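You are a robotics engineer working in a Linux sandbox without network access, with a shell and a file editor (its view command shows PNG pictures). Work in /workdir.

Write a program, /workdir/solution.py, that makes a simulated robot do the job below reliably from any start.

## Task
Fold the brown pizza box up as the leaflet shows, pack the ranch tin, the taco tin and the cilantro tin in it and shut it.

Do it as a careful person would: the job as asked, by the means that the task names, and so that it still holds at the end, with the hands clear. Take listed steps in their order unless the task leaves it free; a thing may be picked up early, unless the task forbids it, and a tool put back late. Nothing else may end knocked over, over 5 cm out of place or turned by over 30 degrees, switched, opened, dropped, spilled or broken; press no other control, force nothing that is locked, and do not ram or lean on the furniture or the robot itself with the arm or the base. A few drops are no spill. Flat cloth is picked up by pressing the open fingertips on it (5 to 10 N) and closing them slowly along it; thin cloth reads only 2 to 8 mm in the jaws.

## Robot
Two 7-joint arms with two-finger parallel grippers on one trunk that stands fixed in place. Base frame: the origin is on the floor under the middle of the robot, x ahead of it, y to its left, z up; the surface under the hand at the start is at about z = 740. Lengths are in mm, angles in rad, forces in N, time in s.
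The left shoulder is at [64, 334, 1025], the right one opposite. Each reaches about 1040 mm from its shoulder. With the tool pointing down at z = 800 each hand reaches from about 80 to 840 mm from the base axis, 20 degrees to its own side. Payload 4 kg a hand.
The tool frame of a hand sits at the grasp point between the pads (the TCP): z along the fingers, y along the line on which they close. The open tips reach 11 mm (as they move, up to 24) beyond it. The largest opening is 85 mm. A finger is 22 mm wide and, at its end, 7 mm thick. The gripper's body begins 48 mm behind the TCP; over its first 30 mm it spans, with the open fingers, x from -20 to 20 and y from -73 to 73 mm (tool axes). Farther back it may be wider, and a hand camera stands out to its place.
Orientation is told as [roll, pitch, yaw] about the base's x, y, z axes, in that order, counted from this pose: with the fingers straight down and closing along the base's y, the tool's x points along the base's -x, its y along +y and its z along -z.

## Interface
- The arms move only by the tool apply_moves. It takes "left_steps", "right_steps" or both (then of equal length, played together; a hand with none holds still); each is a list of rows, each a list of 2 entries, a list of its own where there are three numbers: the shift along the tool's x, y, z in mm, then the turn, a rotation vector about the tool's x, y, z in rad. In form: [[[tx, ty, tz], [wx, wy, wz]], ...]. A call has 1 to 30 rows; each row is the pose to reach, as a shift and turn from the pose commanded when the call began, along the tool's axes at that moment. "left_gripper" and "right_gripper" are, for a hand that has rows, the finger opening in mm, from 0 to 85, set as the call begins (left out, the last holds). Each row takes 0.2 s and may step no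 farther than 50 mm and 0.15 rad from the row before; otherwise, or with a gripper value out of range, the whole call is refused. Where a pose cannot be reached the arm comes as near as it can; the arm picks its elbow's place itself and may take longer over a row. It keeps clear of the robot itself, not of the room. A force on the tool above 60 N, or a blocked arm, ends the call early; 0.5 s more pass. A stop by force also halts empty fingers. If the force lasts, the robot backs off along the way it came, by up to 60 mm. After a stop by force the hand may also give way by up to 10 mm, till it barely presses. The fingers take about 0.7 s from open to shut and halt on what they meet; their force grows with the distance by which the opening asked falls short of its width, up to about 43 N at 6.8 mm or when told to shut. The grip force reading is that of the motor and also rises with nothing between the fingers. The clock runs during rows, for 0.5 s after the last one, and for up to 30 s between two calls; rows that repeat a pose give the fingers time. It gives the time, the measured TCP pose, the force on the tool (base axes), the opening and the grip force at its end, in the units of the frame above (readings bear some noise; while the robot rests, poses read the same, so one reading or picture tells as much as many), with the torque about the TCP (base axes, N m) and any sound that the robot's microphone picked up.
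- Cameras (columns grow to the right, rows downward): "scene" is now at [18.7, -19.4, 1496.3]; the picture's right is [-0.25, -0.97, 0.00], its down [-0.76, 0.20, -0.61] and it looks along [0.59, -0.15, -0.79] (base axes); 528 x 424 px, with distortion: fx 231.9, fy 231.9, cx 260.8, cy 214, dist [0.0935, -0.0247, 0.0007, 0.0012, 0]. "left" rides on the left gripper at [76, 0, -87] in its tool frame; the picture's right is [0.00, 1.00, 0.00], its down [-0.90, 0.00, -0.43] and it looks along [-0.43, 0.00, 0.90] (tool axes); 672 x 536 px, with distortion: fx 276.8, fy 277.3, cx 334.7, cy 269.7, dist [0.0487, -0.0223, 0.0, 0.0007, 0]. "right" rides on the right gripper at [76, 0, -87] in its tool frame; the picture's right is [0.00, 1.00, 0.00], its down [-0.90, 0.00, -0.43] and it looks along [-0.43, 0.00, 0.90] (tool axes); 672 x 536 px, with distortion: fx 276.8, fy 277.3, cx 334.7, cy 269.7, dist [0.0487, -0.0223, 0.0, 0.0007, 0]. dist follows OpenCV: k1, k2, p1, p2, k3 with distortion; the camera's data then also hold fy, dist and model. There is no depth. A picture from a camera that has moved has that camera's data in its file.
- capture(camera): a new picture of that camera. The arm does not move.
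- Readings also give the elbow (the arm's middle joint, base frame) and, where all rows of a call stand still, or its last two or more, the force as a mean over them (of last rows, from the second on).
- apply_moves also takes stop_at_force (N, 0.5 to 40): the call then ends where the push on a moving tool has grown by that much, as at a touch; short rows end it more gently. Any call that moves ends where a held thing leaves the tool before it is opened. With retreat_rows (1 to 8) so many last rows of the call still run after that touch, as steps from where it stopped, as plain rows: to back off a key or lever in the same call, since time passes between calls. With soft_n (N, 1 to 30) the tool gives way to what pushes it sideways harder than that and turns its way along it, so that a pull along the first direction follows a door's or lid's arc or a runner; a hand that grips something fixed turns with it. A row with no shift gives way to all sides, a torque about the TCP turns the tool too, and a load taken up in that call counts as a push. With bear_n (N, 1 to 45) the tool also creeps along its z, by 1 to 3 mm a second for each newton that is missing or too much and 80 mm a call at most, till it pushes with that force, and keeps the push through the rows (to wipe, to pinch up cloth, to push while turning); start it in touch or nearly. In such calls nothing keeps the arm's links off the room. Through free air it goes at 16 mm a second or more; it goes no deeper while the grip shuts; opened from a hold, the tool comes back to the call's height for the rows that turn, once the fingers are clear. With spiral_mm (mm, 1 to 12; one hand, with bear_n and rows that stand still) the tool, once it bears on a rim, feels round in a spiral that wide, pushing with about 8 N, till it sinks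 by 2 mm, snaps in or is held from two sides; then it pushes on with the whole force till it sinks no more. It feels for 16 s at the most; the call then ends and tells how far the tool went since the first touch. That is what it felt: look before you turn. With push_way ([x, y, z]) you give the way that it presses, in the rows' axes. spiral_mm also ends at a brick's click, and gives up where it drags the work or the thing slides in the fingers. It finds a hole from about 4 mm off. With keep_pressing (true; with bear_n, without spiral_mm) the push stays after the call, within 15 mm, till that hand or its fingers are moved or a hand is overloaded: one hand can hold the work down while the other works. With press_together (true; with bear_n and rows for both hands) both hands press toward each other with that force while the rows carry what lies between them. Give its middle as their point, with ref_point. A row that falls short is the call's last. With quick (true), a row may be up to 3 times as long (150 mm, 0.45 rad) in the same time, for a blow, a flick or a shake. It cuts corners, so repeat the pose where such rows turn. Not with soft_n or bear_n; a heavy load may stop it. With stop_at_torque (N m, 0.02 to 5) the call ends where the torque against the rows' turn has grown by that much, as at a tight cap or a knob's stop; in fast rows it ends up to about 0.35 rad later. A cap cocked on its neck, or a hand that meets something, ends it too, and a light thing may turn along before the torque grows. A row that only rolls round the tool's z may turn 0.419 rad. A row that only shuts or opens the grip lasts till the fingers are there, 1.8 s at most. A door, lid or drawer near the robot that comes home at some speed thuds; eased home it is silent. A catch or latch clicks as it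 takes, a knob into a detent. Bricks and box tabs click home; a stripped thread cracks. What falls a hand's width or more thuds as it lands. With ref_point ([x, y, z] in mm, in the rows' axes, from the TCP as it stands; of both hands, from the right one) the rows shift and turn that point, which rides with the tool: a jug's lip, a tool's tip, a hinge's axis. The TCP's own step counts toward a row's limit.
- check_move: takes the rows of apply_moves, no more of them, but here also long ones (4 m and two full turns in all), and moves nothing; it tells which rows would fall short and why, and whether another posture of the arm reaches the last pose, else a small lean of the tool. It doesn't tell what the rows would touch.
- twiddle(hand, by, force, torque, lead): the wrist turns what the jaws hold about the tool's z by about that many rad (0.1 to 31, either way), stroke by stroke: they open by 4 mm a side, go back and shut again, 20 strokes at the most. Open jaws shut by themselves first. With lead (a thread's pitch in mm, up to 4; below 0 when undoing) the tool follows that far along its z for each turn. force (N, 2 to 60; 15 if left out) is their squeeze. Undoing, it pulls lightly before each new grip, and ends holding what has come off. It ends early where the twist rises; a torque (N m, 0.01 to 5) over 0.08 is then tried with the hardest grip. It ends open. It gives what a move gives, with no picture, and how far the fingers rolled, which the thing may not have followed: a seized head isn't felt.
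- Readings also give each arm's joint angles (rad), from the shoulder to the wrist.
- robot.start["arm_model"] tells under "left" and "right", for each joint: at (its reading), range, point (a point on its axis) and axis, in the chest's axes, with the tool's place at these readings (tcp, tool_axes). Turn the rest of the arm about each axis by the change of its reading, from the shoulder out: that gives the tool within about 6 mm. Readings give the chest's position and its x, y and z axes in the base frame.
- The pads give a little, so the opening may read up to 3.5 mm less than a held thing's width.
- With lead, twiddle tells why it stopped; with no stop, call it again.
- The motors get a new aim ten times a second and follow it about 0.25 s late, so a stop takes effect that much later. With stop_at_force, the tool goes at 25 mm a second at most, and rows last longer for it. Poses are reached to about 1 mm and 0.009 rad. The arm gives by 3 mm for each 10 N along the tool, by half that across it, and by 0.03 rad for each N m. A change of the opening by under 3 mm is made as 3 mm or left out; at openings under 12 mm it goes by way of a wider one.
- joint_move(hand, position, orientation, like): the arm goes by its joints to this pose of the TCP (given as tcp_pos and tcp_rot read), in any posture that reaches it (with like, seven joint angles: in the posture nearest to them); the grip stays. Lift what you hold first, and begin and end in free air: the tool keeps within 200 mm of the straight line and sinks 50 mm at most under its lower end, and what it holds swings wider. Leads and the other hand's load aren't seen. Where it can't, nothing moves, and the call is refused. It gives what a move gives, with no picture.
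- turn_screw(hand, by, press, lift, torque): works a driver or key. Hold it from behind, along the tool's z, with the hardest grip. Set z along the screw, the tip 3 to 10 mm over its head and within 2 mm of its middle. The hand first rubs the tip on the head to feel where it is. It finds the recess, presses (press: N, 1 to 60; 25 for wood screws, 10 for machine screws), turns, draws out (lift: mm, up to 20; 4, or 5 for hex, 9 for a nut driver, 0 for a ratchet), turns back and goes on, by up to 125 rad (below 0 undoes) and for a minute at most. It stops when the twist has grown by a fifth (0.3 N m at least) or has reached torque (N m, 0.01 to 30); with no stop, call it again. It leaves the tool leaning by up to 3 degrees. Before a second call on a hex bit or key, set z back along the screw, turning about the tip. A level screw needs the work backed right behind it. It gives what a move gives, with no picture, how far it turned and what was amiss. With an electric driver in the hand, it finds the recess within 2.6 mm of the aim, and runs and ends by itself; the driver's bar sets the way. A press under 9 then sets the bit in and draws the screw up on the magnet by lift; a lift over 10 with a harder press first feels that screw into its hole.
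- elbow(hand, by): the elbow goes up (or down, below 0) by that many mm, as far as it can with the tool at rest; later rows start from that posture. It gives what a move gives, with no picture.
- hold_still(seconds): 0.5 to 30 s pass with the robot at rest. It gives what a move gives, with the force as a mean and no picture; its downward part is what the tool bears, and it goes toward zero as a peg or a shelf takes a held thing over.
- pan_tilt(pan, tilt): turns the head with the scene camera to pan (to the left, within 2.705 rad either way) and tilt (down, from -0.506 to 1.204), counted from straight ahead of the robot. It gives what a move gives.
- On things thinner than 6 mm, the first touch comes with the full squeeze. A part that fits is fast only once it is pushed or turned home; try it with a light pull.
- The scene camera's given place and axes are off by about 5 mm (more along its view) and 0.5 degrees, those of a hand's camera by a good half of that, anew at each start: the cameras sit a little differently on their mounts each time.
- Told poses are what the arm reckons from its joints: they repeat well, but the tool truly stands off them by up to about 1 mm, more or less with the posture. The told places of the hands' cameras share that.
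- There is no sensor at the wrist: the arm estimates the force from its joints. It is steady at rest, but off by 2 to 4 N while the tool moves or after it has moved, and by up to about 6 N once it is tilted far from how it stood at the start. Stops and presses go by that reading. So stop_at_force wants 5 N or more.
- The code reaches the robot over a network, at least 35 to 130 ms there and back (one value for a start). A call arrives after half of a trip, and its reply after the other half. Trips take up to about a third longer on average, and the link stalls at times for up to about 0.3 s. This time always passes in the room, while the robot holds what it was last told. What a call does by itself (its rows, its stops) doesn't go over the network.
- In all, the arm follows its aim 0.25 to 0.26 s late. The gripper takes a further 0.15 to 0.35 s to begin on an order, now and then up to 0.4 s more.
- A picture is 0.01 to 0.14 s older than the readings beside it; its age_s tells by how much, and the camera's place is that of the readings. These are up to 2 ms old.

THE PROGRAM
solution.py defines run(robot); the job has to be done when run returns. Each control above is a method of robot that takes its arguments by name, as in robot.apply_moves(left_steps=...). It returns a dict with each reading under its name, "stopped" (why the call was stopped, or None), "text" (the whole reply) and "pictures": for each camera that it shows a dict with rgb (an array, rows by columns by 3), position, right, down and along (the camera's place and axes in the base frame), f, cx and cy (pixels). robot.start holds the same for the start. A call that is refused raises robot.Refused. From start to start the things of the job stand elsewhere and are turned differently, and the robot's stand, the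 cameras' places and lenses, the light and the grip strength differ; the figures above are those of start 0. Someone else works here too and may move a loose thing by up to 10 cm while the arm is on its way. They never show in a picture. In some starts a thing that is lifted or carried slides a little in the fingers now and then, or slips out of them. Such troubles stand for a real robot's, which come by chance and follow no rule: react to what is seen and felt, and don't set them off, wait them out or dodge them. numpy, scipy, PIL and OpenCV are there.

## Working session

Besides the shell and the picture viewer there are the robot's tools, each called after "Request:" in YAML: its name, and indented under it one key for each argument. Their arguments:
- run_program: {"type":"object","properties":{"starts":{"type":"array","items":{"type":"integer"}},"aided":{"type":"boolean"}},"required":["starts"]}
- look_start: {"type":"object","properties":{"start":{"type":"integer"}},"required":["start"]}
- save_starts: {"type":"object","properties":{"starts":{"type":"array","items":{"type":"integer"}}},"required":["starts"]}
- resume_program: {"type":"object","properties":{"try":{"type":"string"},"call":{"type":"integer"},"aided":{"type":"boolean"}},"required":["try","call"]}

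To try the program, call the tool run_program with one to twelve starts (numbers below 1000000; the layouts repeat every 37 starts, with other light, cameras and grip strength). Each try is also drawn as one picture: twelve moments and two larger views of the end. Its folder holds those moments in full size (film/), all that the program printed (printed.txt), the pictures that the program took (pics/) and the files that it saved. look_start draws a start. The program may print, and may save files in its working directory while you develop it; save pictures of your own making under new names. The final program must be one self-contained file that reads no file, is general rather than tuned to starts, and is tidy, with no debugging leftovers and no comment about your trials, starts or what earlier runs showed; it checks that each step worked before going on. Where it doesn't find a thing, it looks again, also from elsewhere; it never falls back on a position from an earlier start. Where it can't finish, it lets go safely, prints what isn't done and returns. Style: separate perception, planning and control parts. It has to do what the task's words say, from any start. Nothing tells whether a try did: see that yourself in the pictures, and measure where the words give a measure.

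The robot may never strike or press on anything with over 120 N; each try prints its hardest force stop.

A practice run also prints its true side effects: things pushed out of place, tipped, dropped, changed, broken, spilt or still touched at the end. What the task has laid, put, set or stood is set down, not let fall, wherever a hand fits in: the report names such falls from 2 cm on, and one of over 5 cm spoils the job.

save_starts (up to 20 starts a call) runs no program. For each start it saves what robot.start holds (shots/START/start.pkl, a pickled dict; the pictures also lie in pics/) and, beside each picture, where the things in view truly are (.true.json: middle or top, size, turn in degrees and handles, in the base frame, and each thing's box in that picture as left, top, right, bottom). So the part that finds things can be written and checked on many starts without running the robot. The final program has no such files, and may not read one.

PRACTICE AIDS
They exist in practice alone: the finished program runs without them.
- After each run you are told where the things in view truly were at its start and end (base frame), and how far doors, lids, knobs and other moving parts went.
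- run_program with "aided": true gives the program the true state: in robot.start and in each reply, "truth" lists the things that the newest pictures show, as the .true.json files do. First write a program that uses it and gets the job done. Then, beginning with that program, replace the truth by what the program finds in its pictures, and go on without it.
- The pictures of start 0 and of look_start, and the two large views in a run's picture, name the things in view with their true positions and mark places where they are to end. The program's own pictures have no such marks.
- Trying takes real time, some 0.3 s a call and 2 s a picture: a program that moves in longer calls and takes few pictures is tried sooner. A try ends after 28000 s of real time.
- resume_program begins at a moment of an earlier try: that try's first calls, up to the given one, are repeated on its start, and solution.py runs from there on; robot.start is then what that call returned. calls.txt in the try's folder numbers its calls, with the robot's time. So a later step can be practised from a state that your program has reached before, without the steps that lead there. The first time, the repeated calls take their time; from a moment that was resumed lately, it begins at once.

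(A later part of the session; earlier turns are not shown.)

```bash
        if arm.force(frame)[2] < 0.4 * self.force[2] or abs(arm.tip(frame, HALF_WIDTH)[2] - CARD) > 6:
            raise Trouble("the holding hand did not come down on the card")
        self.force[:2] = np.clip(-1.1 * arm.force(frame)[:2], -7, 7)
        self.brace((0, 0, 0))

    def way(self, height=0.0, force=(0, 0, 0)):
        return leaning(self.arm.name, *(self.spot + height * UP), force)

    def brace(self, force):
        """Lean against a push that the other hand is about to give."""
        self.arm.follow(self.frame, self.way(0, self.force + force))
        self.braced_at = self.arm.tip(self.frame)

    def drift(self):
        return (self.arm.tip(self.frame) - self.braced_at) * (1, 1, 0)

    def release(self, height=85):
        self.spot = self.spot + self.drift()
        self.arm.follow(self.frame, self.way(0, self.force / 2), self.way(), self.way(10), self.way(height))


def raise_edge(arm, frame, crease, holder, push=16.0):
    """Bend a flat panel up by friction on its edge; give the crease as the fingers found it."""
    for push in push + vec(0, 3, 6):
        crease_now = crease.moved(holder.drift())
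        arm.follow(frame, *crease_now.approach(), grip=0)
        give = frame.R.T @ arm.chain.compliance(arm.aim) @ frame.R @ crease.inward * (push - 6)
        give -= crease.inward * (give @ crease.inward)
        arm.push_along(frame, [give * k for k in (0.3, 0.6, 0.8, 0.9, 1, 1, 1)], crease.inward, push)
        foot = arm.tip(frame, crease.corner)
        inside = (foot - crease_now.edge()) @ crease.inward
        height, held = 0.0, abs(inside) < 12
        for _ in range(3):
            if not held or height > crease.rise - 2.5:
                break
            heights = [h for h in (2, 4, 6, 8, *range(11, 40, 3)) if height + 1 < h < crease.rise - 1]
            arm.push_along(frame, [crease.arc(h) - crease.arc(height) for h in heights + [crease.rise] * 2],
                           crease.inward, push)
            went = arm.tip(frame, crease.corner) - foot
            height = went[2]
            held = (went - crease.arc(height)) @ crease.inward < 11
        found = crease_now.moved(crease.inward * np.clip(inside - 1, -5, 5))
        p, R = arm.pose.p, arm.aim.R
        if not held:
            arm.move(Pose(p + 15 * UP, R), Pose(p + 45 * UP, R))
            arm.aim = Pose(arm.pose.p, R)
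            continue
        arm.move(Pose(p - frame.R @ (5 * crease.inward + 4 * UP), R),
                 *[arm.pose_for(frame, way) for way in found.let_go()], step=12)
        arm.aim = Pose(arm.pose.p, R)
        return found
    raise Trouble("the edge slipped off the fingers")


EOF
cat > src/60_job.py <<'EOF'
# ======================================================================================
# The job
# ======================================================================================

def both(name, angle):
    return {paired(name, 1): angle, paired(name, -1): angle}


class Job:
    TRIES = 3

    def __init__(self, robot):
        self.rig = Rig(robot)
        self.left, self.right = self.rig.left, self.rig.right
        self.frame = None
        self.angles = {}
        self.tins = {}
        self.packed = {}
        self.tray_frame = self.lid_frame = None

    def steps(self):
        return [
            ("finding the blank", self.survey),
            ("laying the blank out", self.lay_out),
            ("lining up the cameras", self.calibrate),
            ("folding the sides", self.fold_sides),
            ("folding the back ears", self.fold_back_ears),
            ("folding the front ears", self.fold_front_ears),
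            ("rolling the front wall", self.roll_front),
            ("locking the front wall", self.lock_front),
            ("folding the wings and the flap", self.fold_lid_edges),
            ("raising the back wall", self.raise_back),
            ("packing the tins", self.pack_tins),
            ("shutting the lid", self.shut),
        ]

    def run(self):
        steps = self.steps()
        for number, (what, step) in enumerate(steps):
            for _ in range(self.TRIES):
                try:
                    step()
                    break
                except Trouble as trouble:
                    print(f"Trouble with {what}: {trouble}.")
                    self.let_go()
            else:
                print("Not done: " + ", ".join(name for name, _ in steps[number:]) + ".")
                return
        print("The box is folded, packed and shut.")

    def let_go(self):
        for arm in (self.right, self.left):
            try:
                arm.aim = arm.unloaded()
                if 1.5 < arm.gap < 20:
                    arm.grip(30)
                arm.rise(130)
                arm.aim = arm.pose
            except Trouble as trouble:
                print(f"The {arm.name} hand is not clear: {trouble}.")

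    # ---- looking

    def look(self, arm, *measure, unsure=()):
        """Find the box again from where a hand is, and measure the named folds."""
        unsure = tuple(unsure) + measure

        def sure(name):
            return not any(hangs_from(name, root) for root in unsure)

        for _ in range(3):
            picture = arm.look()
            fit = fit_box([picture], self.angles, self.frame, sure)
            if fit.quality < 0.55 or fit.support < 12:
                guesses = search_box(picture, self.angles, self.frame, 130, 30, sure)
                fit = max([fit] + [fit_box([picture], self.angles, guess, sure) for guess in guesses],
                          key=lambda f: f.support)
            if fit.quality > 0.45 and fit.support > 12:
                self.frame = fit.frame
                self.measure(picture, *measure)
                return picture
            arm.move(Pose(arm.aim.p + 50 * UP, arm.aim.R))
        raise Trouble("the box is not to be seen")

    def measure(self, picture, *names):
        for name in names:
            candidates = np.arange(-50 if "ear" in name else 0, 126, 2)
            angle, score = measure_fold(picture, self.frame, self.angles, name, candidates)
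            if score > 0.8:
                self.angles[name] = angle

    def require(self, name, lowest, highest):
        if not lowest <= self.angles.get(name, 0) <= highest:
            raise Trouble(f"the {name} stands at {self.angles.get(name, 0):.0f} degrees")

    def note_tins(self, picture):
        for name in TIN_COLOURS:
            tin = find_tin(picture, name)
            if tin and tin.likeness > 0.45 and np.hypot(*tin.foot[:2]) < 1150:
                if name not in self.tins or tin.likeness > self.tins[name].likeness:
                    self.tins[name] = tin

    # ---- the blank

    def survey(self):
        shown = self.rig.robot.start["pictures"]
        pictures = [Picture(shown["left"]), Picture(shown["right"])]
        others = [(self.left, 450, 0), (self.right, 520, -290), (self.left, 600, 100), (self.left, 330, 0)]
        fits = []
        for looked in range(len(pictures) + len(others)):
            if looked >= len(pictures):
                if max(fit.support for fit in fits) > 45 and len(self.tins) == len(TIN_COLOURS):
                    break
                arm, x, y = others.pop(0)
                arm.follow(TABLE, Way((x, y, 300), tool_axes(0)))
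                pictures.append(arm.look())
            picture = pictures[looked]
            self.note_tins(picture)
            if not fits or max(fit.support for fit in fits) < 70:
                guesses = search_box(picture, {}, Frame(540, -40, 0), 260, 50)
                fits += [fit_box([picture], {}, guess) for guess in guesses]
        best = max(fits, key=lambda fit: fit.support)
        if best.support < 35 or best.quality < 0.45:
            raise Trouble("the blank is not to be seen")
        self.frame = best.frame
        edge = find_table_edge(pictures + [Picture(shown["scene"], on_hand=False)], self.frame)
        self.tray_frame, self.lid_frame = plan_work_frames(self.frame, edge, [t.foot for t in self.tins.values()])

    def lay_out(self):
        """Slide the blank, under two fingertips, to where it is to be folded."""
        goal = self.tray_frame
        self.right.travel(TABLE, Way((420, -260, 280), tool_axes(0)))
        self.right.swing(TABLE, Way((400, -280, 250), tool_axes(270)))
        self.left.swing(self.frame, Way((0, 110, 170), tool_axes(90)))

        def pressing(height, force=0.0):
            return Way((0, 60, CARD + height), tool_axes(90), (0, 0, force), 0, 70)

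        for _ in range(4):
            self.left.travel(self.frame, Way((0, 110, 170), tool_axes(90)), grip=70)
            self.look(self.left)
            if self.frame.apart(goal) < 12:
                return
            self.left.follow(self.frame, pressing(50))
            self.look(self.left)
            start = self.frame
            self.left.follow(start, pressing(25), pressing(5), pressing(0), pressing(0, 5), pressing(0, 10))
            count = int(start.apart(goal) / 12) + 1
            frames = [start.changed(*(vec(goal.x - start.x, goal.y - start.y, goal.yaw - start.yaw) * k / count))
                      for k in range(1, count + 1)]
            self.left.move(*[self.left.pose_for(frame, pressing(0, 10)) for frame in frames])
            self.frame = goal
            self.left.follow(goal, pressing(0), pressing(15))
        raise Trouble("the blank does not follow the fingers")

    def calibrate(self):
        """Find how each hand's camera sits, from views of the blank with the hand spun about."""
        for arm, views, rest in (
            (self.left, ((0, 60, 90), (-70, 60, 180), (0, 100, 270)), leaning("left", 0, 260, 130)),
            (self.right, ((0, -110, 270), (-70, -30, 180), (0, 10, 90)), leaning("right", 100, -110, 120)),
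        ):
            arm.mount, pictures = np.zeros(6), []
            for x, y, spin in views:
                arm.travel(self.frame, Way((x, y, 130), tool_axes(spin)), grip=0)
                pictures.append(self.look(arm))
            fit = fit_box(pictures, {}, self.frame, calibrate=True)
            if fit.quality < 0.55:
                raise Trouble("the views of the blank do not agree")
            self.frame, arm.mount = fit.frame, fit.mount
            arm.travel(self.frame, rest)

    # ---- the tray

    def fold_sides(self):
        self.right.travel(self.frame, leaning("right", 0, -120, 130))
        self.look(self.right, "far side", "near side")
        holder = Holder(self.left, self.frame, 35, 45)
        for sx in (1, -1):
            name = paired("side", sx)
            if self.angles.get(name, 0) < 84:
                self.fold_side(sx, holder)
                self.right.travel(self.frame, leaning("right", sx * 110, -110, 120), leaning("right", 0, -130, 130))
                self.angles.update({name: 90, paired("front ear", sx): -32, paired("back ear", sx): -32})
                self.look(self.right, name)
                self.require(name, 82, 104)
        holder.release()

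    def fold_side(self, sx, holder):
        """The card springs back, so the side is pressed well past the upright."""
        arm, frame, crease = self.right, holder.frame, side_crease(sx)
        holder.brace(9 * crease.inward)
        arm.travel(frame, leaning("right", sx * 130, -110, 110))
        if self.angles.get(paired("side", sx), 0) < 20:
            crease = raise_edge(arm, frame, crease, holder, 17)
        aim = 144
        arm.follow(frame, *crease.sweep_over(134), crease.sweep(140, 12), *[crease.sweep(aim, 18)] * 2)
        for _ in range(5):
            aim += np.clip(0.8 * (151 - crease.angle_at(arm.tip(frame, crease.corner))), -6, 4)
            arm.follow(frame, *[crease.sweep(aim, 18)] * 4)
        arm.follow(frame, crease.sweep(141, 6), *crease.sweep_back(141))

    def fold_ear(self, arm, sx, sy):
        there, back = ear_paths(arm.name, sx, sy)
        arm.follow(self.frame, *there, step=20)
        arm.follow(self.frame, *back, step=25)
        self.angles[paired("front ear" if sy < 0 else "back ear", sx)] = 96

    def fold_back_ears(self):
        ears = list(both("back ear", 0))
        self.left.travel(self.frame, leaning("left", 0, 130, 110))
        self.look(self.left, *ears)
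        holder = Holder(self.right, self.frame, -35, 18)
        for sx in (1, -1):
            if self.angles[paired("back ear", sx)] < 84:
                self.fold_ear(self.left, sx, 1)
        self.left.travel(self.frame, leaning("left", 0, 130, 110))
        holder.release()
        self.right.travel(self.frame, leaning("right", 0, -150, 120))
        self.look(self.left, "far side", "near side", *ears)
        for name in ears:
            self.require(name, 80, 112)

    def fold_front_ears(self):
        ears = list(both("front ear", 0))
        self.right.travel(self.frame, leaning("right", 0, -120, 120))
        self.look(self.right, "far side", "near side", *ears)
        self.right.travel(self.frame, leaning("right", 0, -150, 120))
        holder = Holder(self.left, self.frame, 35, 25)
        for sx in (-1, 1):
            if self.angles[paired("front ear", sx)] < 84:
                self.right.travel(self.frame, leaning("right", sx * 110, -120, 100))
                self.fold_ear(self.right, sx, -1)
            self.right.follow(self.frame, leaning("right", sx * 110, -120, 100), *straighten_path(sx), step=25)
            self.right.travel(self.frame, leaning("right", sx * 110, -120, 100))
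        holder.release()
        self.left.travel(self.frame, leaning("left", 0, 200, 130))
        self.right.travel(self.frame, leaning("right", 0, -70, 120))
        self.angles.update(both("side", 90))
        self.look(self.right, "far side", "near side", *ears)
        for name in ears:
            self.require(name, 84, 112)
        for name in both("side", 0):
            self.require(name, 84, 100)

    def roll_front(self):
        arm = self.right
        arm.travel(self.frame, Way((0, -200, 120), ACROSS_FRONT), grip=0)
        frame = self.frame
        holder = Holder(self.left, frame, 25, 45)
        holder.brace(9 * EY)
        raise_edge(arm, frame, FRONT_CREASE, holder)
        arm.follow(frame, *front_sweep_path())
        holder.brace((0, 0, 0))
        for gap, ways in roll_stages():
            arm.follow(frame, *ways, grip=gap, step=15)
        for height, pull in ((6, 0), (6, 0), (6, 0), (9, 0), (12, 0), (9, 12), (9, -12), (6, 0), (6, 0)):
            arm.follow(frame, *[astride_front(-69, height, 20, (0, pull, 0))] * 7, grip=0)
            if arm.gap < 12:
                break
        if not 6 < arm.gap < 12:
            raise Trouble("the inner wall does not go home")
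        self.angles.update({"front wall": 90, "wall top": 85, "inner wall": 95, **both("front ear", 90)})
        pinch = astride_front(-78.2, 9, 10)
        arm.follow(frame, *[pinch] * 3)
        holder.release()
        self.left.travel(self.frame, leaning("left", 0, 240, 130))
        arm.follow(self.lid_frame, pinch, step=15)
        self.frame = self.lid_frame
        arm.grip(30, 5)
        arm.follow(self.frame, astride_front(-68, 100, 30))

    def lock_front(self):
        """Press the front wall's top till the inner wall's tabs click into their slots."""
        arm = self.right
        arm.travel(self.frame, leaning("right", 0, -30, 130), grip=0)
        self.look(arm)
        for x in (0, 50, -50):
            if self.rig.clicks >= 2:
                return
            frame = Frame(*self.frame.world((x, 0, 0))[:2], self.frame.yaw)
            arm.follow(frame, on_rim(0, 0, 60), on_rim(0, 0, 30), on_rim(0, 0, 5),
                       *[on_rim(0, press) for press in (0, 8, 16, 24, 24, 8)], on_rim(0, 0, 10), on_rim(0, 0, 60))
        if self.rig.clicks < 2:
            raise Trouble("the tabs did not click")

    # ---- the lid

    def fold_lid_edges(self):
        arm, names = self.left, ("far wing", "near wing", "flap")
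        view = leaning("left", 0, 270, 120)
        arm.travel(self.frame, view)
        self.look(arm, *names)
        arm.travel(self.frame, leaning("left", 0, 340, 120))
        self.right.travel(self.frame, leaning("right", 0, -60, 130), leaning("right", 0, 195, 130))
        holder = Holder(self.right, self.frame, 195, 35, above=100)
        for name, crease, end, dwell, enough in (("far wing", wing_crease(1), 168, 4, 90),
                                                 ("near wing", wing_crease(-1), 168, 4, 90),
                                                 ("flap", FLAP_CREASE, 115, 3, 50)):
            if self.angles.get(name, 0) < enough:
                holder.brace(7 * crease.inward)
                arm.travel(self.frame, crease.way(vec(crease.edge()[0], 320, 110)))
                if self.angles.get(name, 0) < 20:
                    crease = raise_edge(arm, self.frame, crease, holder)
                arm.follow(self.frame, *crease.sweep_over(end), crease.sweep(end, 5))
                self.rig.wait(dwell)
                arm.follow(self.frame, *crease.sweep_back(end), crease.way(vec(crease.edge()[0], 320, 110)))
                self.angles[name] = 0.57 * end
        arm.travel(self.frame, leaning("left", 0, 340, 120))
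        holder.release(110)
        self.right.travel(self.frame, leaning("right", 0, 150, 130), leaning("right", 0, -60, 130))
        arm.travel(self.frame, view)
        self.look(arm, *names)
        self.require("far wing", 88, 110)
        self.require("near wing", 88, 110)
        self.require("flap", 50, 76)

    def hold_rim(self):
        """Stand the right fingertips on the front wall, leaning out of the lid's way."""
        self.right.follow(self.frame, on_rim(15, 0, 60), on_rim(15, 0, 30), on_rim(15, 0, 5),
                          *[on_rim(15, press) for press in (0, 8, 16, 20)], on_rim(20), on_rim(25), grip=0)

    def leave_rim(self):
        self.right.follow(self.frame, on_rim(15), on_rim(15, 8), on_rim(15, 0), on_rim(15, 0, 10), on_rim(15, 0, 80))

    def raise_back(self):
        """Bend the back wall's crease first, by the near wing, then sweep the lid up from behind."""
        arm = self.left
        self.right.travel(self.frame, leaning("right", 0, -30, 130))
        self.look(self.right, unsure=["back wall"])
        frame = self.frame
        self.hold_rim()
        arm.follow(frame, at_wing(0, 90), at_wing(0, 40), at_wing(0), grip=30, step=30)
        arm.grip(0, 6)
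        if not 1 < arm.gap < 7:
            raise Trouble("the fingers missed the wing")
        arm.follow(frame, *[at_wing(a) for a in (*range(4, 65, 4), *[64] * 8)])
        arm.follow(frame, *[at_wing(a) for a in (58, 52, 46, 40)])
        arm.grip(30)
        arm.follow(frame, at_wing(40, 70), leaning("left", -40, 250, 220), leaning("left", 0, 350, 170),
                   under_lid(17, -25))
        arm.grip(0, 2)
        arm.follow(frame, *[under_lid(a) for a in (13, 20, 26, 33, *range(40, 101, 10), 108, *[115] * 6)], step=20)
        arm.follow(frame, *[under_lid(a, 0) for a in (100, 85, 70, 55, 40)], under_lid(36, -25), step=30)
        self.angles.update({"back wall": 37, "lid": 7})
        arm.travel(frame, leaning("left", 0, 370, 200))
        self.leave_rim()

    # ---- the tins

    def pack_tins(self):
        self.right.travel(self.frame, leaning("right", 0, -30, 130))
        self.look(self.right, unsure=["back wall"])
        by_distance = sorted(TIN_COLOURS, key=lambda name: self.tins[name].foot[0] if name in self.tins else 0)
        for name in TIN_COLOURS:
            if name not in self.packed:
                tilt = self.pick_tin(name)
                self.place_tin(name, tilt, TIN_PLACES[by_distance.index(name)])

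    def pick_tin(self, name):
        arm = self.right
        foot = TABLE.local(self.tins[name].foot)
        for _ in range(4):
            R, tilt = plan_tin_grip(foot, arm.chain.shoulder)
            arm.travel(TABLE, Way(arm.tip(TABLE) * (1, 1, 0) + 110 * UP, arm.aim.R),
                       about_tin(foot + 75 * UP, R, tilt), about_tin(foot, R, tilt, 50), grip=TIN_OPENING)
            picture = arm.look()
            tin = find_tin(picture, name)
            if tin is None:
                raise Trouble(f"the {name} tin is not to be seen")
            if not stands_on_board(picture, tin.foot):
                tin = find_tin(picture, name, CARD / 2)
            self.tins[name] = tin
            off, foot = np.linalg.norm(TABLE.local(tin.foot) - foot), TABLE.local(tin.foot)
            if off < 15 and tin.likeness > 0.7:
                break
        arm.follow(TABLE, about_tin(foot, R, tilt, 35), about_tin(foot, R, tilt, 10), about_tin(foot, R, tilt), step=20)
        arm.grip(TIN_WIDTH - 8, 5)
        if abs(arm.gap - TIN_WIDTH) > 5:
            raise Trouble(f"the fingers missed the {name} tin")
        arm.follow(TABLE, about_tin(foot + 10 * UP, R, tilt), about_tin(foot + 35 * UP, R, tilt))
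        return tilt

    def place_tin(self, name, tilt, place):
        arm, frame = self.right, self.frame
        lean = max(min(tilt, 15), tilt - 12)
        R = tin_tool(0, lean)
        sag = TIN_RADIUS * np.sin((tilt - lean) * DEG)

        def holding(x, y, height):
            return about_tin(vec(x, y, CARD + sag + height), R, tilt)

        arm.follow(frame, holding(place[0], -150, 45), holding(place[0], -135, 64), holding(*place, 64), step=30)
        arm.look()
        arm.follow(frame, holding(*place, 12), step=20)
        arm.follow(frame, holding(*place, -6), step=3, stop_at_force=6, may_stop=True)
        arm.aim = Pose(arm.pose.p, arm.aim.R)
        arm.grip(TIN_WIDTH + 9)
        arm.rise(110)
        arm.look()
        self.packed[name] = place

    # ---- shutting

    def shut(self):
        arm = self.left
        self.right.travel(self.frame, Way((0, -120, 130), self.right.aim.R), leaning("right", 0, -120, 130),
                          leaning("right", 0, -30, 130), grip=0)
        self.look(self.right, unsure=["back wall"])
        frame = self.frame
        self.hold_rim()
        arm.follow(frame, under_lid(36, -25), under_lid(38, -4))
        arm.follow(frame, *[under_lid(a) for a in range(44, 81, 9)],
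                   *[on_lid(a) for a in (*range(80, 151, 10), 154)], step=20)
        for lean, angle in ((18, 153), (11, 151), (4, 149), (-3, 148)):
            self.rig.play({arm: [arm.pose_for(frame, on_lid(angle))] * 2,
                           self.right: [self.right.pose_for(frame, on_rim(a)) for a in (lean + 3.5, lean)]})
        for angle in (153, 157, 161, 165, 169, 172):
            arm.follow(frame, on_lid(angle), step=15)
        self.right.follow(frame, on_rim(6), on_rim(15))
        for angle in (176, 179, 181):
            arm.follow(frame, on_lid(angle), step=15)
        arm.rise(150)
        self.leave_rim()
        arm.travel(frame, leaning("left", 0, 250, 200))
        self.right.travel(self.frame, leaning("right", 0, -30, 130))
        self.angles.update({"back wall": 89, "lid": 91, "flap": 88, **both("wing", 90)})
        self.look(self.right, unsure=["back wall"])
        self.right.travel(self.frame, leaning("right", 0, -130, 200))


def run(robot):
    Job(robot).run()
EOF
cat > dev/tail.py <<'EOF'


# ================= DEV TAIL =================
import sys, pickle, base64, builtins, json, traceback
np.set_printoptions(suppress=True,precision=1,linewidth=250)
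_LOG=open('log.txt','w')
def print(*a,**k): builtins.print(*a,file=_LOG,flush=True)
KEYS=['left side','right side','left front ear','right front ear','left back ear','right back ear','front wall','wall top','inner wall','back wall','lid','left lid wing','right lid wing','lid flap']
SH=['Ns','Fs','Nfe','Ffe','Nbe','Fbe','fw','top','in','bw','lid','Nw','Fw','flap']
PIV={'left side':(-91.4,0),'right side':(91.4,0),'front wall':(0,-86.6),'back wall':(0,86.6)}
G={'n':0,'ang':{},'job':None,'tf':None,'T':{}}
def tru(r):
    t=r.get('truth') or []
    if isinstance(t,dict): t=t['things']
    return {x['name'].replace('brown pizza box','').strip():x for x in t}
def true_frame(t):
    if '' not in t: return None
    b=t['']; a=[(0,0)]; w=[b['centre'][:2]]
    for k,v in PIV.items():
        if k in t: a.append(v); w.append(t[k]['pivot'][:2])
    a=np.array(a,float); w=np.array(w,float); a0=a-a.mean(0); w0=w-w.mean(0)
    y=np.arctan2((a0[:,0]*w0[:,1]-a0[:,1]*w0[:,0]).sum(),(a0*w0).sum())/DEG if len(a)>3 else b['yaw']
    o=w.mean(0)-turn(UP,y)[:2,:2]@a.mean(0)
    return Frame(o[0]+OFF[0],o[1]+OFF[1],y)
OFF=(0.5,0.5)
def fr(F): return f'({F.x:.1f},{F.y:.1f},{F.yaw:.1f})'
def dfr(F,T): return f'({F.x-T.x:.1f},{F.y-T.y:.1f},{F.yaw-T.yaw:.1f})' if T else '-'
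_call=Rig.call
def call(self,control,**a):
    r=_call(self,control,**a); G['n']+=1
    f=sys._getframe(1); names=[]
    while f:
        if f.f_code.co_name not in ('play','move','follow','call','run','<module>','look2','step2'): names.append(f.f_code.co_name)
        if f.f_code.co_name=='step2': break
        f=f.f_back
    t=tru(r); G['T'].update(t); G['last']=t; tf=true_frame(t); G['tf']=tf or G['tf']; F=G['job'].frame or TABLE
    s=f"{G['n']:3d} {r.get('time_s',0):5.1f} {'<'.join(names[:2])} {'' if control=='apply_moves' else control}"
    if control!='capture':
        for arm in (self.left,self.right):
            if arm.name+'_steps' in a or a.get('hand')==arm.name or control=='hold_still':
                s+=f" {arm.name[0].upper()}{arm.tip(F)} F{arm.force(F).round(0).astype(int)} g{arm.gap:.0f}"
                if arm.name=='right' and arm.read('elbow')[1]<-385: s+=f" ELB{arm.read('elbow')[1]:.0f}"
                if control!='apply_moves' and control!='hold_still': s+=f" q{arm.read('joint angles')}"
    for k,sh in zip(KEYS,SH):
        if k in t and abs(t[k]['now']-G['ang'].get(k,0))>1.4: G['ang'][k]=t[k]['now']; s+=f" {sh}={t[k]['now']:.0f}"
    if tf and (G.get('shown') is None or tf.apart(G['shown'])>3): G['shown']=tf; s+=f" box{fr(tf)}"+(f" tilt{t['']['tilt']}" if t['']['tilt'] else '')
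    s+=' '+' '.join(l for l in r['text'].split('\n') if any(w in l for w in ('heard','short','reach')) and 'truth' not in l)[:160]
    if r.get('stopped'): s+=' STOP '+r['stopped'][:140]
    print(' '.join(s.split()).replace('[ ','['))
    return r
Rig.call=call
_fit=fit_box
def fit_box(pictures,angles,frame,wanted=lambda n:True,calibrate=False):
    f=_fit(pictures,angles,frame,wanted,calibrate)
    print(f"    fit {fr(f.frame)} err{dfr(f.frame,G['tf'])} q{f.quality:.2f} s{f.support:.0f}"+(f" mount {f.mount[:3]} {f.mount[3:]*1000}" if calibrate else ''))
    if not calibrate:
        with open('fits.jsonl','a') as o: o.write(json.dumps(dict(n=G['n'],angles=angles,sure=[n for n in PANELS if wanted(n)],frame=[frame.x,frame.y,frame.yaw],mount=list(pictures[0].mount),tf=G['tf'] and [G['tf'].x,G['tf'].y,G['tf'].yaw],true={k:G['T'][k]['now'] for k in KEYS if k in G['T']}))+'\n')
    return f
_mf=measure_fold
def measure_fold(picture,frame,angles,name,*a,**k):
    r=_mf(picture,frame,angles,name,*a,**k); key=name.replace('far','right').replace('near','left').replace('wing','lid wing').replace('flap','lid flap')
    print(f"    {name}={r[0]:.0f} ({r[1]:.1f}) true {G['T'].get(key,{}).get('now')}"); return r
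_ft=find_tin
def find_tin(picture,name,height=BOARD_HEIGHT):
    t=_ft(picture,name,height); T=G['T'].get(name+' tin')
    if G['n']: print(f"    tin {name} h{height}",t and f"{t.foot} like {t.likeness:.2f}",T and (T['centre'],T['tilt']))
    return t
_steps=Job.steps
FIRST,LAST,STATE=0,99,None
def steps(self):
    out=[]
    for i,(what,fn) in enumerate(_steps(self)):
        def step2(i=i,what=what,fn=fn):
            print(f'== {i} {what} call {G["n"]}')
            st={k:v for k,v in self.__dict__.items() if k not in ('rig','left','right')}
            enc=lambda v:('F',v.x,v.y,v.yaw) if isinstance(v,Frame) else v
            st={k:enc(v) for k,v in st.items()}; st['tins']={k:(v.foot.tolist(),v.likeness) for k,v in self.tins.items()}
            st['arms']={a.name:(a.aim.p.tolist(),a.aim.R.tolist(),a.mount.tolist()) for a in (self.left,self.right)}; st['clicks']=self.rig.clicks; st['n']=G['n']; st['model']=G['model']
            json.dump(st,open(f'state_{i}_{G["n"]}.json','w'),default=float)
            fn()
        if FIRST<=i<=LAST: out.append((what,step2))
    return out
Job.steps=steps
def run(robot):
    if STATE:
        G['model']=STATE.pop('model'); robot.start.update(G['model'])
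    else: G['model']={k:robot.start[k] for k in ('arm_model','chest position','chest axes')}
    job=G['job']=Job(robot); G['T']=tru(robot.start); G['tf']=true_frame(G['T'])
    if STATE:
        for n,(p,R,m) in STATE.pop('arms').items(): a=getattr(job,n); a.aim=Pose(np.array(p),np.array(R)); a.mount=np.array(m)
        job.rig.clicks=STATE.pop('clicks'); G['n']=STATE.pop('n')
        for k,v in STATE.items(): setattr(job,k,Frame(*v[1:]) if isinstance(v,list) and v and v[0]=='F' else v)
        job.tins={k:Tin(np.array(v[0]),v[1]) for k,v in job.tins.items()}
    try: main(job)
    except Exception: print(traceback.format_exc())
    print('END',' '.join(f"{sh}={G['T'][k]['now']:.0f}" for k,sh in zip(KEYS,SH) if k in G['T']))
def main(job): job.run()
EOF
cat > build <<'EOF'
#!/bin/bash
# ./build            final program
# ./build dev [first last [statefile]] [< extra code]
cd /workdir; cat src/*.py > solution.py
if [ "$1" = dev ]; then
  cat dev/tail.py >> solution.py
  echo "FIRST,LAST=${2:-0},${3:-99}" >> solution.py
  if [ -n "$4" ]; then python3 -c "import json,sys;print('STATE=',repr(json.load(open('$4'))))" >> solution.py; fi
  if [ -n "$X" ]; then cat $X >> solution.py; fi
fi
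python3 -m py_compile solution.py; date
EOF
chmod +x build; python3 - <<'EOF'
import pickle,numpy as np
a=[]
for s in range(37):
    d=pickle.load(open(f'/workdir/shots/{s}/start.pkl','rb')); a.append(d['left_tcp_pos']+d['right_tcp_pos']+d['right_elbow'])
print(np.min(a,0),np.max(a,0)); print(list(d.keys())); print({k:type(v) for k,v in d['pictures']['left'].items()})
EOF
cat runs/047*/calls.txt | sed -n '114,120p'; python3 dev/p3.py 2>&1 | tail -3; ./build dev 0 3
```

```text
[ 373.1  -85.6  975.9  293.3 -512.8  979.7   72.1 -393.9 1354. ] [ 543.4  123.6 1083.6  563.3 -294.1 1082.6  300.1 -113.2 1441.1]
['stopped', 'text', 'time_s', 'left_tcp_pos', 'left_tcp_rot', 'left_ft_force', 'left_wrist_torque', 'left_finger_gap', 'left_grasp_force', 'left_joint angles', 'left_elbow', 'right_tcp_pos', 'right_tcp_rot', 'right_ft_force', 'right_wrist_torque', 'right_finger_gap', 'right_grasp_force', 'right_joint angles', 'right_elbow', 'chest position', 'chest axes', 'head pan, tilt', 'pictures', 'arm_model']
{'position': <class 'numpy.ndarray'>, 'right': <class 'numpy.ndarray'>, 'down': <class 'numpy.ndarray'>, 'along': <class 'numpy.ndarray'>, 'f': <class 'float'>, 'cx': <class 'float'>, 'cy': <class 'float'>, 'fy': <class 'float'>, 'dist': <class 'numpy.ndarray'>, 'model': <class 'str'>, 'age_s': <class 'float'>, 'rgb': <class 'numpy.ndarray'>}
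114 238.9 s apply_moves
115 241.1 s apply_moves
116 243.0 s apply_moves
117 245.8 s apply_moves
118 247.3 s apply_moves
119 251.9 s apply_moves
120 256.4 s hold_still
    xs,v=find_table_edge(pics,F); m=np.sort(v,0)[-2]
    ^^^^
TypeError: cannot unpack non-iterable numpy.float64 object
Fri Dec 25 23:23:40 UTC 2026
```

Request:
run_program:
  starts: [0,5,8,3]
  aided: true

```text
start 0: the program ran to its end; ended at 163 s after 105 calls; force stops 0; side effects: none; picture: runs/050_start0/film.png
truly, at the start (base frame, mm): brown pizza box middle [545.0, -119.0, 741.0], turned 28.0 degrees; ranch tin middle [579.0, -451.0, 758.0], turned -95.0 degrees; brown pizza box inside top [545.0, -117.0, 743.0], turned 28.0 degrees; taco tin middle [669.0, -435.0, 758.0], turned -88.0 degrees; cilantro tin middle [759.0, -450.0, 758.0], turned -81.0 degrees; brown pizza box left lid wing middle [347.0, 24.0, 741.0], turned to 0.0 degrees (shut 90.0, open 0.0); brown pizza box left back ear middle [391.0, -77.0, 741.0], turned to 0.0 degrees (shut 90.0, open 0.0); brown pizza box lid middle [442.0, 72.0, 741.0], turned to -0.0 degrees (shut 90.0, open 0.0); brown pizza box back wall middle [492.0, -21.0, 741.0], turned to -0.0 degrees (shut 90.0, open 0.0); brown pizza box lid flap middle [393.0, 161.0, 741.0], turned to 0.0 degrees (shut 90.0, open 0.0); brown pizza box left front ear middle [497.0, -273.0, 741.0], turned to -0.0 degrees (shut 90.0, open 0.0); brown pizza box left side middle [443.0, -174.0, 741.0], turned to 0.0 degrees (shut 90.0, open 0.0); brown pizza box right lid wing middle [533.0, 125.0, 741.0], turned to 0.0 degrees (shut 90.0, open 0.0); brown pizza box right back ear middle [594.0, 34.0, 741.0], turned to 0.0 degrees (shut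 90.0, open 0.0); seasoning board middle [669.0, -443.0, 744.0], turned -90.0 degrees; brown pizza box inner wall middle [625.0, -265.0, 741.0], turned to -0.0 degrees (shut 90.0, open 0.0)
truly, at the end (base frame, mm): brown pizza box middle [507.0, -30.0, 741.0], turned 9.0 degrees; ranch tin middle [579.0, -451.0, 758.0], turned -95.0 degrees; brown pizza box inside top [507.0, -28.0, 743.0], turned 9.0 degrees; taco tin middle [669.0, -435.0, 758.0], turned -88.0 degrees; cilantro tin middle [759.0, -450.0, 758.0], turned -81.0 degrees; brown pizza box back wall middle [489.0, 80.0, 742.0], turned to 0.0 degrees (shut 90.0, open 0.0); brown pizza box right back ear middle [604.0, 98.0, 742.0], turned to 0.4 degrees (shut 90.0, open 0.0); brown pizza box right side middle [622.0, -11.0, 742.0], turned to 0.3 degrees (shut 90.0, open 0.0); brown pizza box left back ear middle [375.0, 61.0, 742.0], turned to 0.3 degrees (shut 90.0, open 0.0); brown pizza box left side middle [393.0, -48.0, 742.0], turned to 0.3 degrees (shut 90.0, open 0.0); brown pizza box lid middle [472.0, 185.0, 742.0], turned to -0.0 degrees (shut 90.0, open 0.0); brown pizza box front wall middle [525.0, -140.0, 742.0], turned to 0.0 degrees (shut 90.0, open 0.0); brown pizza box right lid wing middle [576.0, 205.0, 742.0], turned to 0.2 degrees (shut 90.0, open 0.0); brown pizza box left lid wing middle [367.0, 171.0, 742.0], turned to 0.0 degrees (shut 90.0, open 0.0); brown pizza box wall top middle [530.0, -167.0, 742.0], turned to -0.0 degrees (shut 90.0, open 0.0); brown pizza box right front ear middle [640.0, -122.0, 742.0], turned to -0.0 degrees (shut 90.0, open 0.0)
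truly, parts that move: brown pizza box left lid wing turns from 90 (shut) to 0 (open) degrees: 0 at the start, 0 to 0 on the way, 0 at the end; brown pizza box left back ear turns from 90 (shut) to 0 (open) degrees: 0 at the start, 0 to 0.3 on the way, 0.3 at the end; brown pizza box lid turns from 90 (shut) to 0 (open) degrees: -0 at the start, -0 to -0 on the way, -0 at the end; brown pizza box back wall turns from 90 (shut) to 0 (open) degrees: -0 at the start, -0 to -0 on the way, 0 at the end; brown pizza box lid flap turns from 90 (shut) to 0 (open) degrees: 0 at the start, 0 to 0 on the way, 0 at the end; brown pizza box left front ear turns from 90 (shut) to 0 (open) degrees: -0 at the start, -0 to -0 on the way, -0 at the end; brown pizza box left side turns from 90 (shut) to 0 (open) degrees: 0 at the start, 0 to 0.3 on the way, 0.3 at the end; brown pizza box right lid wing turns from 90 (shut) to 0 (open) degrees: 0 at the start, 0 to 0.2 on the way, 0.2 at the end

start 5: the program ran to its end; ended at 79 s after 41 calls; force stops 0; side effects: none; picture: runs/050_start5/film.png
truly, at the start (base frame, mm): brown pizza box middle [653.0, -82.0, 741.0], turned 0.0 degrees; ranch tin middle [778.0, -385.0, 758.0], turned 121.0 degrees; brown pizza box inside top [653.0, -81.0, 743.0], turned 0.0 degrees; taco tin middle [715.0, -451.0, 758.0], turned 128.0 degrees; cilantro tin middle [633.0, -491.0, 758.0], turned 135.0 degrees; seasoning board middle [710.0, -444.0, 744.0], turned 126.0 degrees; brown pizza box left back ear middle [537.0, 28.0, 741.0], turned to 0.0 degrees (shut 90.0, open 0.0); brown pizza box left lid wing middle [546.0, 138.0, 741.0], turned to 0.0 degrees (shut 90.0, open 0.0); brown pizza box back wall middle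 [653.0, 29.0, 741.0], turned to -0.0 degrees (shut 90.0, open 0.0); brown pizza box left side middle [537.0, -83.0, 741.0], turned to 0.0 degrees (shut 90.0, open 0.0); brown pizza box lid middle [652.0, 135.0, 741.0], turned to 0.0 degrees (shut 90.0, open 0.0); brown pizza box lid flap middle [652.0, 236.0, 741.0], turned to 0.0 degrees (shut 90.0, open 0.0); brown pizza box inner wall middle [654.0, -249.0, 741.0], turned to 0.0 degrees (shut 90.0, open 0.0); brown pizza box right back ear middle [769.0, 29.0, 741.0], turned to 0.0 degrees (shut 90.0, open 0.0); brown pizza box right lid wing middle [758.0, 138.0, 741.0], turned to 0.0 degrees (shut 90.0, open 0.0); brown pizza box left front ear middle [538.0, -195.0, 741.0], turned to -0.0 degrees (shut 90.0, open 0.0)
truly, at the end (base frame, mm): brown pizza box middle [593.0, -28.0, 741.0], turned 1.0 degrees; ranch tin middle [778.0, -385.0, 758.0], turned 121.0 degrees; brown pizza box inside top [593.0, -26.0, 743.0], turned 1.0 degrees; taco tin middle [715.0, -451.0, 758.0], turned 128.0 degrees; cilantro tin middle [633.0, -491.0, 758.0], turned 135.0 degrees; brown pizza box back wall middle [591.0, 83.0, 741.0], turned to 0.0 degrees (shut 90.0, open 0.0); brown pizza box left back ear middle [475.0, 81.0, 742.0], turned to 0.2 degrees (shut 90.0, open 0.0); brown pizza box left side middle [477.0, -30.0, 742.0], turned to 0.5 degrees (shut 90.0, open 0.0); brown pizza box right back ear middle [707.0, 85.0, 742.0], turned to 0.3 degrees (shut 90.0, open 0.0); brown pizza box right side middle [709.0, -26.0, 742.0], turned to 0.4 degrees (shut 90.0, open 0.0); brown pizza box lid middle [589.0, 189.0, 741.0], turned to -0.0 degrees (shut 90.0, open 0.0); brown pizza box front wall middle [595.0, -139.0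, 742.0], turned to 0.1 degrees (shut 90.0, open 0.0); brown pizza box left lid wing middle [483.0, 191.0, 742.0], turned to 0.0 degrees (shut 90.0, open 0.0); brown pizza box right lid wing middle [695.0, 195.0, 742.0], turned to 0.0 degrees (shut 90.0, open 0.0); brown pizza box wall top middle [595.0, -167.0, 742.0], turned to 0.0 degrees (shut 90.0, open 0.0); brown pizza box left front ear middle [479.0, -142.0, 742.0], turned to 0.0 degrees (shut 90.0, open 0.0)
truly, parts that move: brown pizza box left back ear turns from 90 (shut) to 0 (open) degrees: 0 at the start, 0 to 0.2 on the way, 0.2 at the end; brown pizza box left lid wing turns from 90 (shut) to 0 (open) degrees: 0 at the start, 0 to 0 on the way, 0 at the end; brown pizza box back wall turns from 90 (shut) to 0 (open) degrees: -0 at the start, -0 to 0.1 on the way, 0 at the end; brown pizza box left side turns from 90 (shut) to 0 (open) degrees: 0 at the start, 0 to 0.5 on the way, 0.5 at the end; brown pizza box lid turns from 90 (shut) to 0 (open) degrees: 0 at the start, -0.1 to 0 on the way, -0 at the end; brown pizza box lid flap turns from 90 (shut) to 0 (open) degrees: 0 at the start, 0 to 0 on the way, 0 at the end; brown pizza box inner wall turns from 90 (shut) to 0 (open) degrees: 0 at the start, 0 to 0 on the way, 0 at the end; brown pizza box right back ear turns from 90 (shut) to 0 (open) degrees: 0 at the start, 0 to 0.3 on the way, 0.3 at the end

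start 8: the program ran to its end; ended at 153 s after 97 calls; force stops 0; side effects: none; picture: runs/050_start8/film.png
truly, at the start (base frame, mm): brown pizza box middle [417.0, -14.0, 741.0], turned 23.0 degrees; ranch tin middle [423.0, -323.0, 758.0], turned -124.0 degrees; brown pizza box inside top [416.0, -12.0, 743.0], turned 23.0 degrees; taco tin middle [510.0, -352.0, 758.0], turned -117.0 degrees; cilantro tin middle [581.0, -410.0, 758.0], turned -110.0 degrees; pizza box leaflet middle [717.0, -3.0, 873.0], turned -88.0 degrees; brown pizza box right front ear middle [568.0, -72.0, 741.0], turned to -0.0 degrees (shut 90.0, open 0.0); brown pizza box right side middle [524.0, 31.0, 741.0], turned to 0.0 degrees (shut 90.0, open 0.0); brown pizza box front wall middle [460.0, -116.0, 741.0], turned to -0.0 degrees (shut 90.0, open 0.0); brown pizza box left front ear middle [354.0, -162.0, 741.0], turned to -0.0 degrees (shut 90.0, open 0.0); brown pizza box wall top middle [471.0, -142.0, 741.0], turned to -0.0 degrees (shut 90.0, open 0.0); seasoning board middle [506.0, -359.0, 744.0], turned -119.0 degrees; brown pizza box inner wall middle [482.0, -167.0, 741.0], turned to 0.0 degrees (shut 90.0, open 0.0); brown pizza box right back ear middle [481.0, 133.0, 741.0], turned to 0.0 degrees (shut 90.0, open 0.0); brown pizza box back wall middle [374.0, 89.0, 741.0], turned to -0.0 degrees (shut 90.0, open 0.0); brown pizza box left side middle [310.0, -59.0, 741.0], turned to 0.0 degrees (shut 90.0, open 0.0)
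truly, at the end (base frame, mm): brown pizza box middle [410.0, -1.0, 741.0], turned 17.0 degrees; ranch tin middle [423.0, -323.0, 758.0], turned -124.0 degrees; brown pizza box inside top [410.0, 1.0, 743.0], turned 17.0 degrees; taco tin middle [510.0, -352.0, 758.0], turned -117.0 degrees; cilantro tin middle [581.0, -410.0, 758.0], turned -110.0 degrees; brown pizza box back wall middle [378.0, 106.0, 741.0], turned to 0.0 degrees (shut 90.0, open 0.0); brown pizza box right back ear middle [489.0, 139.0, 742.0], turned to 0.1 degrees (shut 90.0, open 0.0); brown pizza box right side middle [522.0, 33.0, 742.0], turned to 0.1 degrees (shut 90.0, open 0.0); brown pizza box left back ear middle [267.0, 72.0, 742.0], turned to 0.1 degrees (shut 90.0, open 0.0); brown pizza box left side middle [299.0, -34.0, 742.0], turned to 0.1 degrees (shut 90.0, open 0.0); brown pizza box lid middle [347.0, 207.0, 741.0], turned to -0.0 degrees (shut 90.0, open 0.0); brown pizza box front wall middle [443.0, -107.0, 742.0], turned to 0.0 degrees (shut 90.0, open 0.0); brown pizza box right lid wing middle [448.0, 241.0, 742.0], turned to 0.0 degrees (shut 90.0, open 0.0); brown pizza box wall top middle [451.0, -134.0, 742.0], turned to -0.0 degrees (shut 90.0, open 0.0); brown pizza box left lid wing middle [245.0, 180.0, 742.0], turned to 0.0 degrees (shut 90.0, open 0.0); brown pizza box right front ear middle [554.0, -75.0, 742.0], turned to -0.0 degrees (shut 90.0, open 0.0)
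truly, parts that move: brown pizza box right front ear turns from 90 (shut) to 0 (open) degrees: -0 at the start, -0 to -0 on the way, -0 at the end; brown pizza box right side turns from 90 (shut) to 0 (open) degrees: 0 at the start, 0 to 0.1 on the way, 0.1 at the end; brown pizza box front wall turns from 90 (shut) to 0 (open) degrees: -0 at the start, -0 to -0 on the way, 0 at the end; brown pizza box left front ear turns from 90 (shut) to 0 (open) degrees: -0 at the start, -0 to -0 on the way, -0 at the end; brown pizza box wall top turns from 90 (shut) to 0 (open) degrees: -0 at the start, -0 to -0 on the way, -0 at the end; brown pizza box inner wall turns from 90 (shut) to 0 (open) degrees: 0 at the start, 0 to 0 on the way, 0 at the end; brown pizza box right back ear turns from 90 (shut) to 0 (open) degrees: 0 at the start, 0 to 0.1 on the way, 0.1 at the end; brown pizza box back wall turns from 90 (shut) to 0 (open) degrees: -0 at the start, -0 to -0 on the way, 0 at the end

start 3: the program ran to its end; ended at 74 s after 34 calls; force stops 0; side effects: none; picture: runs/050_start3/film.png
truly, at the start (base frame, mm): brown pizza box middle [611.0, -45.0, 741.0], turned -25.0 degrees; ranch tin middle [542.0, -434.0, 758.0], turned -104.0 degrees; brown pizza box inside top [612.0, -44.0, 743.0], turned -25.0 degrees; taco tin middle [633.0, -432.0, 758.0], turned -97.0 degrees; cilantro tin middle [719.0, -462.0, 758.0], turned -90.0 degrees; brown pizza box left side middle [506.0, 4.0, 741.0], turned to 0.0 degrees (shut 90.0, open 0.0); brown pizza box left front ear middle [458.0, -98.0, 741.0], turned to -0.0 degrees (shut 90.0, open 0.0); brown pizza box left back ear middle [552.0, 104.0, 741.0], turned to 0.0 degrees (shut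 90.0, open 0.0); brown pizza box front wall middle [564.0, -146.0, 741.0], turned to -0.0 degrees (shut 90.0, open 0.0); brown pizza box wall top middle [552.0, -171.0, 741.0], turned to -0.0 degrees (shut 90.0, open 0.0); brown pizza box inner wall middle [541.0, -196.0, 741.0], turned to 0.0 degrees (shut 90.0, open 0.0); brown pizza box back wall middle [658.0, 56.0, 741.0], turned to -0.0 degrees (shut 90.0, open 0.0); brown pizza box left lid wing middle [608.0, 199.0, 741.0], turned to 0.0 degrees (shut 90.0, open 0.0)
truly, at the end (base frame, mm): brown pizza box middle [536.0, -30.0, 741.0], turned -13.0 degrees; ranch tin middle [542.0, -434.0, 758.0], turned -104.0 degrees; brown pizza box inside top [536.0, -28.0, 743.0], turned -13.0 degrees; taco tin middle [633.0, -432.0, 758.0], turned -97.0 degrees; cilantro tin middle [719.0, -462.0, 758.0], turned -90.0 degrees; brown pizza box back wall middle [561.0, 78.0, 741.0], turned to 0.0 degrees (shut 90.0, open 0.0); brown pizza box left back ear middle [448.0, 104.0, 742.0], turned to 0.2 degrees (shut 90.0, open 0.0); brown pizza box left side middle [423.0, -4.0, 742.0], turned to 0.3 degrees (shut 90.0, open 0.0); brown pizza box right back ear middle [674.0, 52.0, 742.0], turned to 0.2 degrees (shut 90.0, open 0.0); brown pizza box right side middle [649.0, -56.0, 742.0], turned to 0.3 degrees (shut 90.0, open 0.0); brown pizza box lid middle [585.0, 182.0, 741.0], turned to -0.0 degrees (shut 90.0, open 0.0); brown pizza box front wall middle [511.0, -138.0, 742.0], turned to 0.0 degrees (shut 90.0, open 0.0); brown pizza box left lid wing middle [483.0, 209.0, 742.0], turned to 0.0 degrees (shut 90.0, open 0.0); brown pizza box right lid wing middle [689.0, 161.0, 742.0], turned to 0.2 degrees (shut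 90.0, open 0.0); brown pizza box wall top middle [504.0, -166.0, 742.0], turned to 0.0 degrees (shut 90.0, open 0.0); brown pizza box left front ear middle [398.0, -113.0, 742.0], turned to -0.0 degrees (shut 90.0, open 0.0)
truly, parts that move: brown pizza box left side turns from 90 (shut) to 0 (open) degrees: 0 at the start, 0 to 0.3 on the way, 0.3 at the end; brown pizza box left front ear turns from 90 (shut) to 0 (open) degrees: -0 at the start, -0 to -0 on the way, -0 at the end; brown pizza box left back ear turns from 90 (shut) to 0 (open) degrees: 0 at the start, 0 to 0.2 on the way, 0.2 at the end; brown pizza box front wall turns from 90 (shut) to 0 (open) degrees: -0 at the start, -0 to -0 on the way, 0 at the end; brown pizza box wall top turns from 90 (shut) to 0 (open) degrees: -0 at the start, -0 to -0 on the way, 0 at the end; brown pizza box inner wall turns from 90 (shut) to 0 (open) degrees: 0 at the start, 0 to 0 on the way, 0 at the end; brown pizza box back wall turns from 90 (shut) to 0 (open) degrees: -0 at the start, -0 to -0 on the way, 0 at the end; brown pizza box left lid wing turns from 90 (shut) to 0 (open) degrees: 0 at the start, 0 to 0 on the way, 0 at the end
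```

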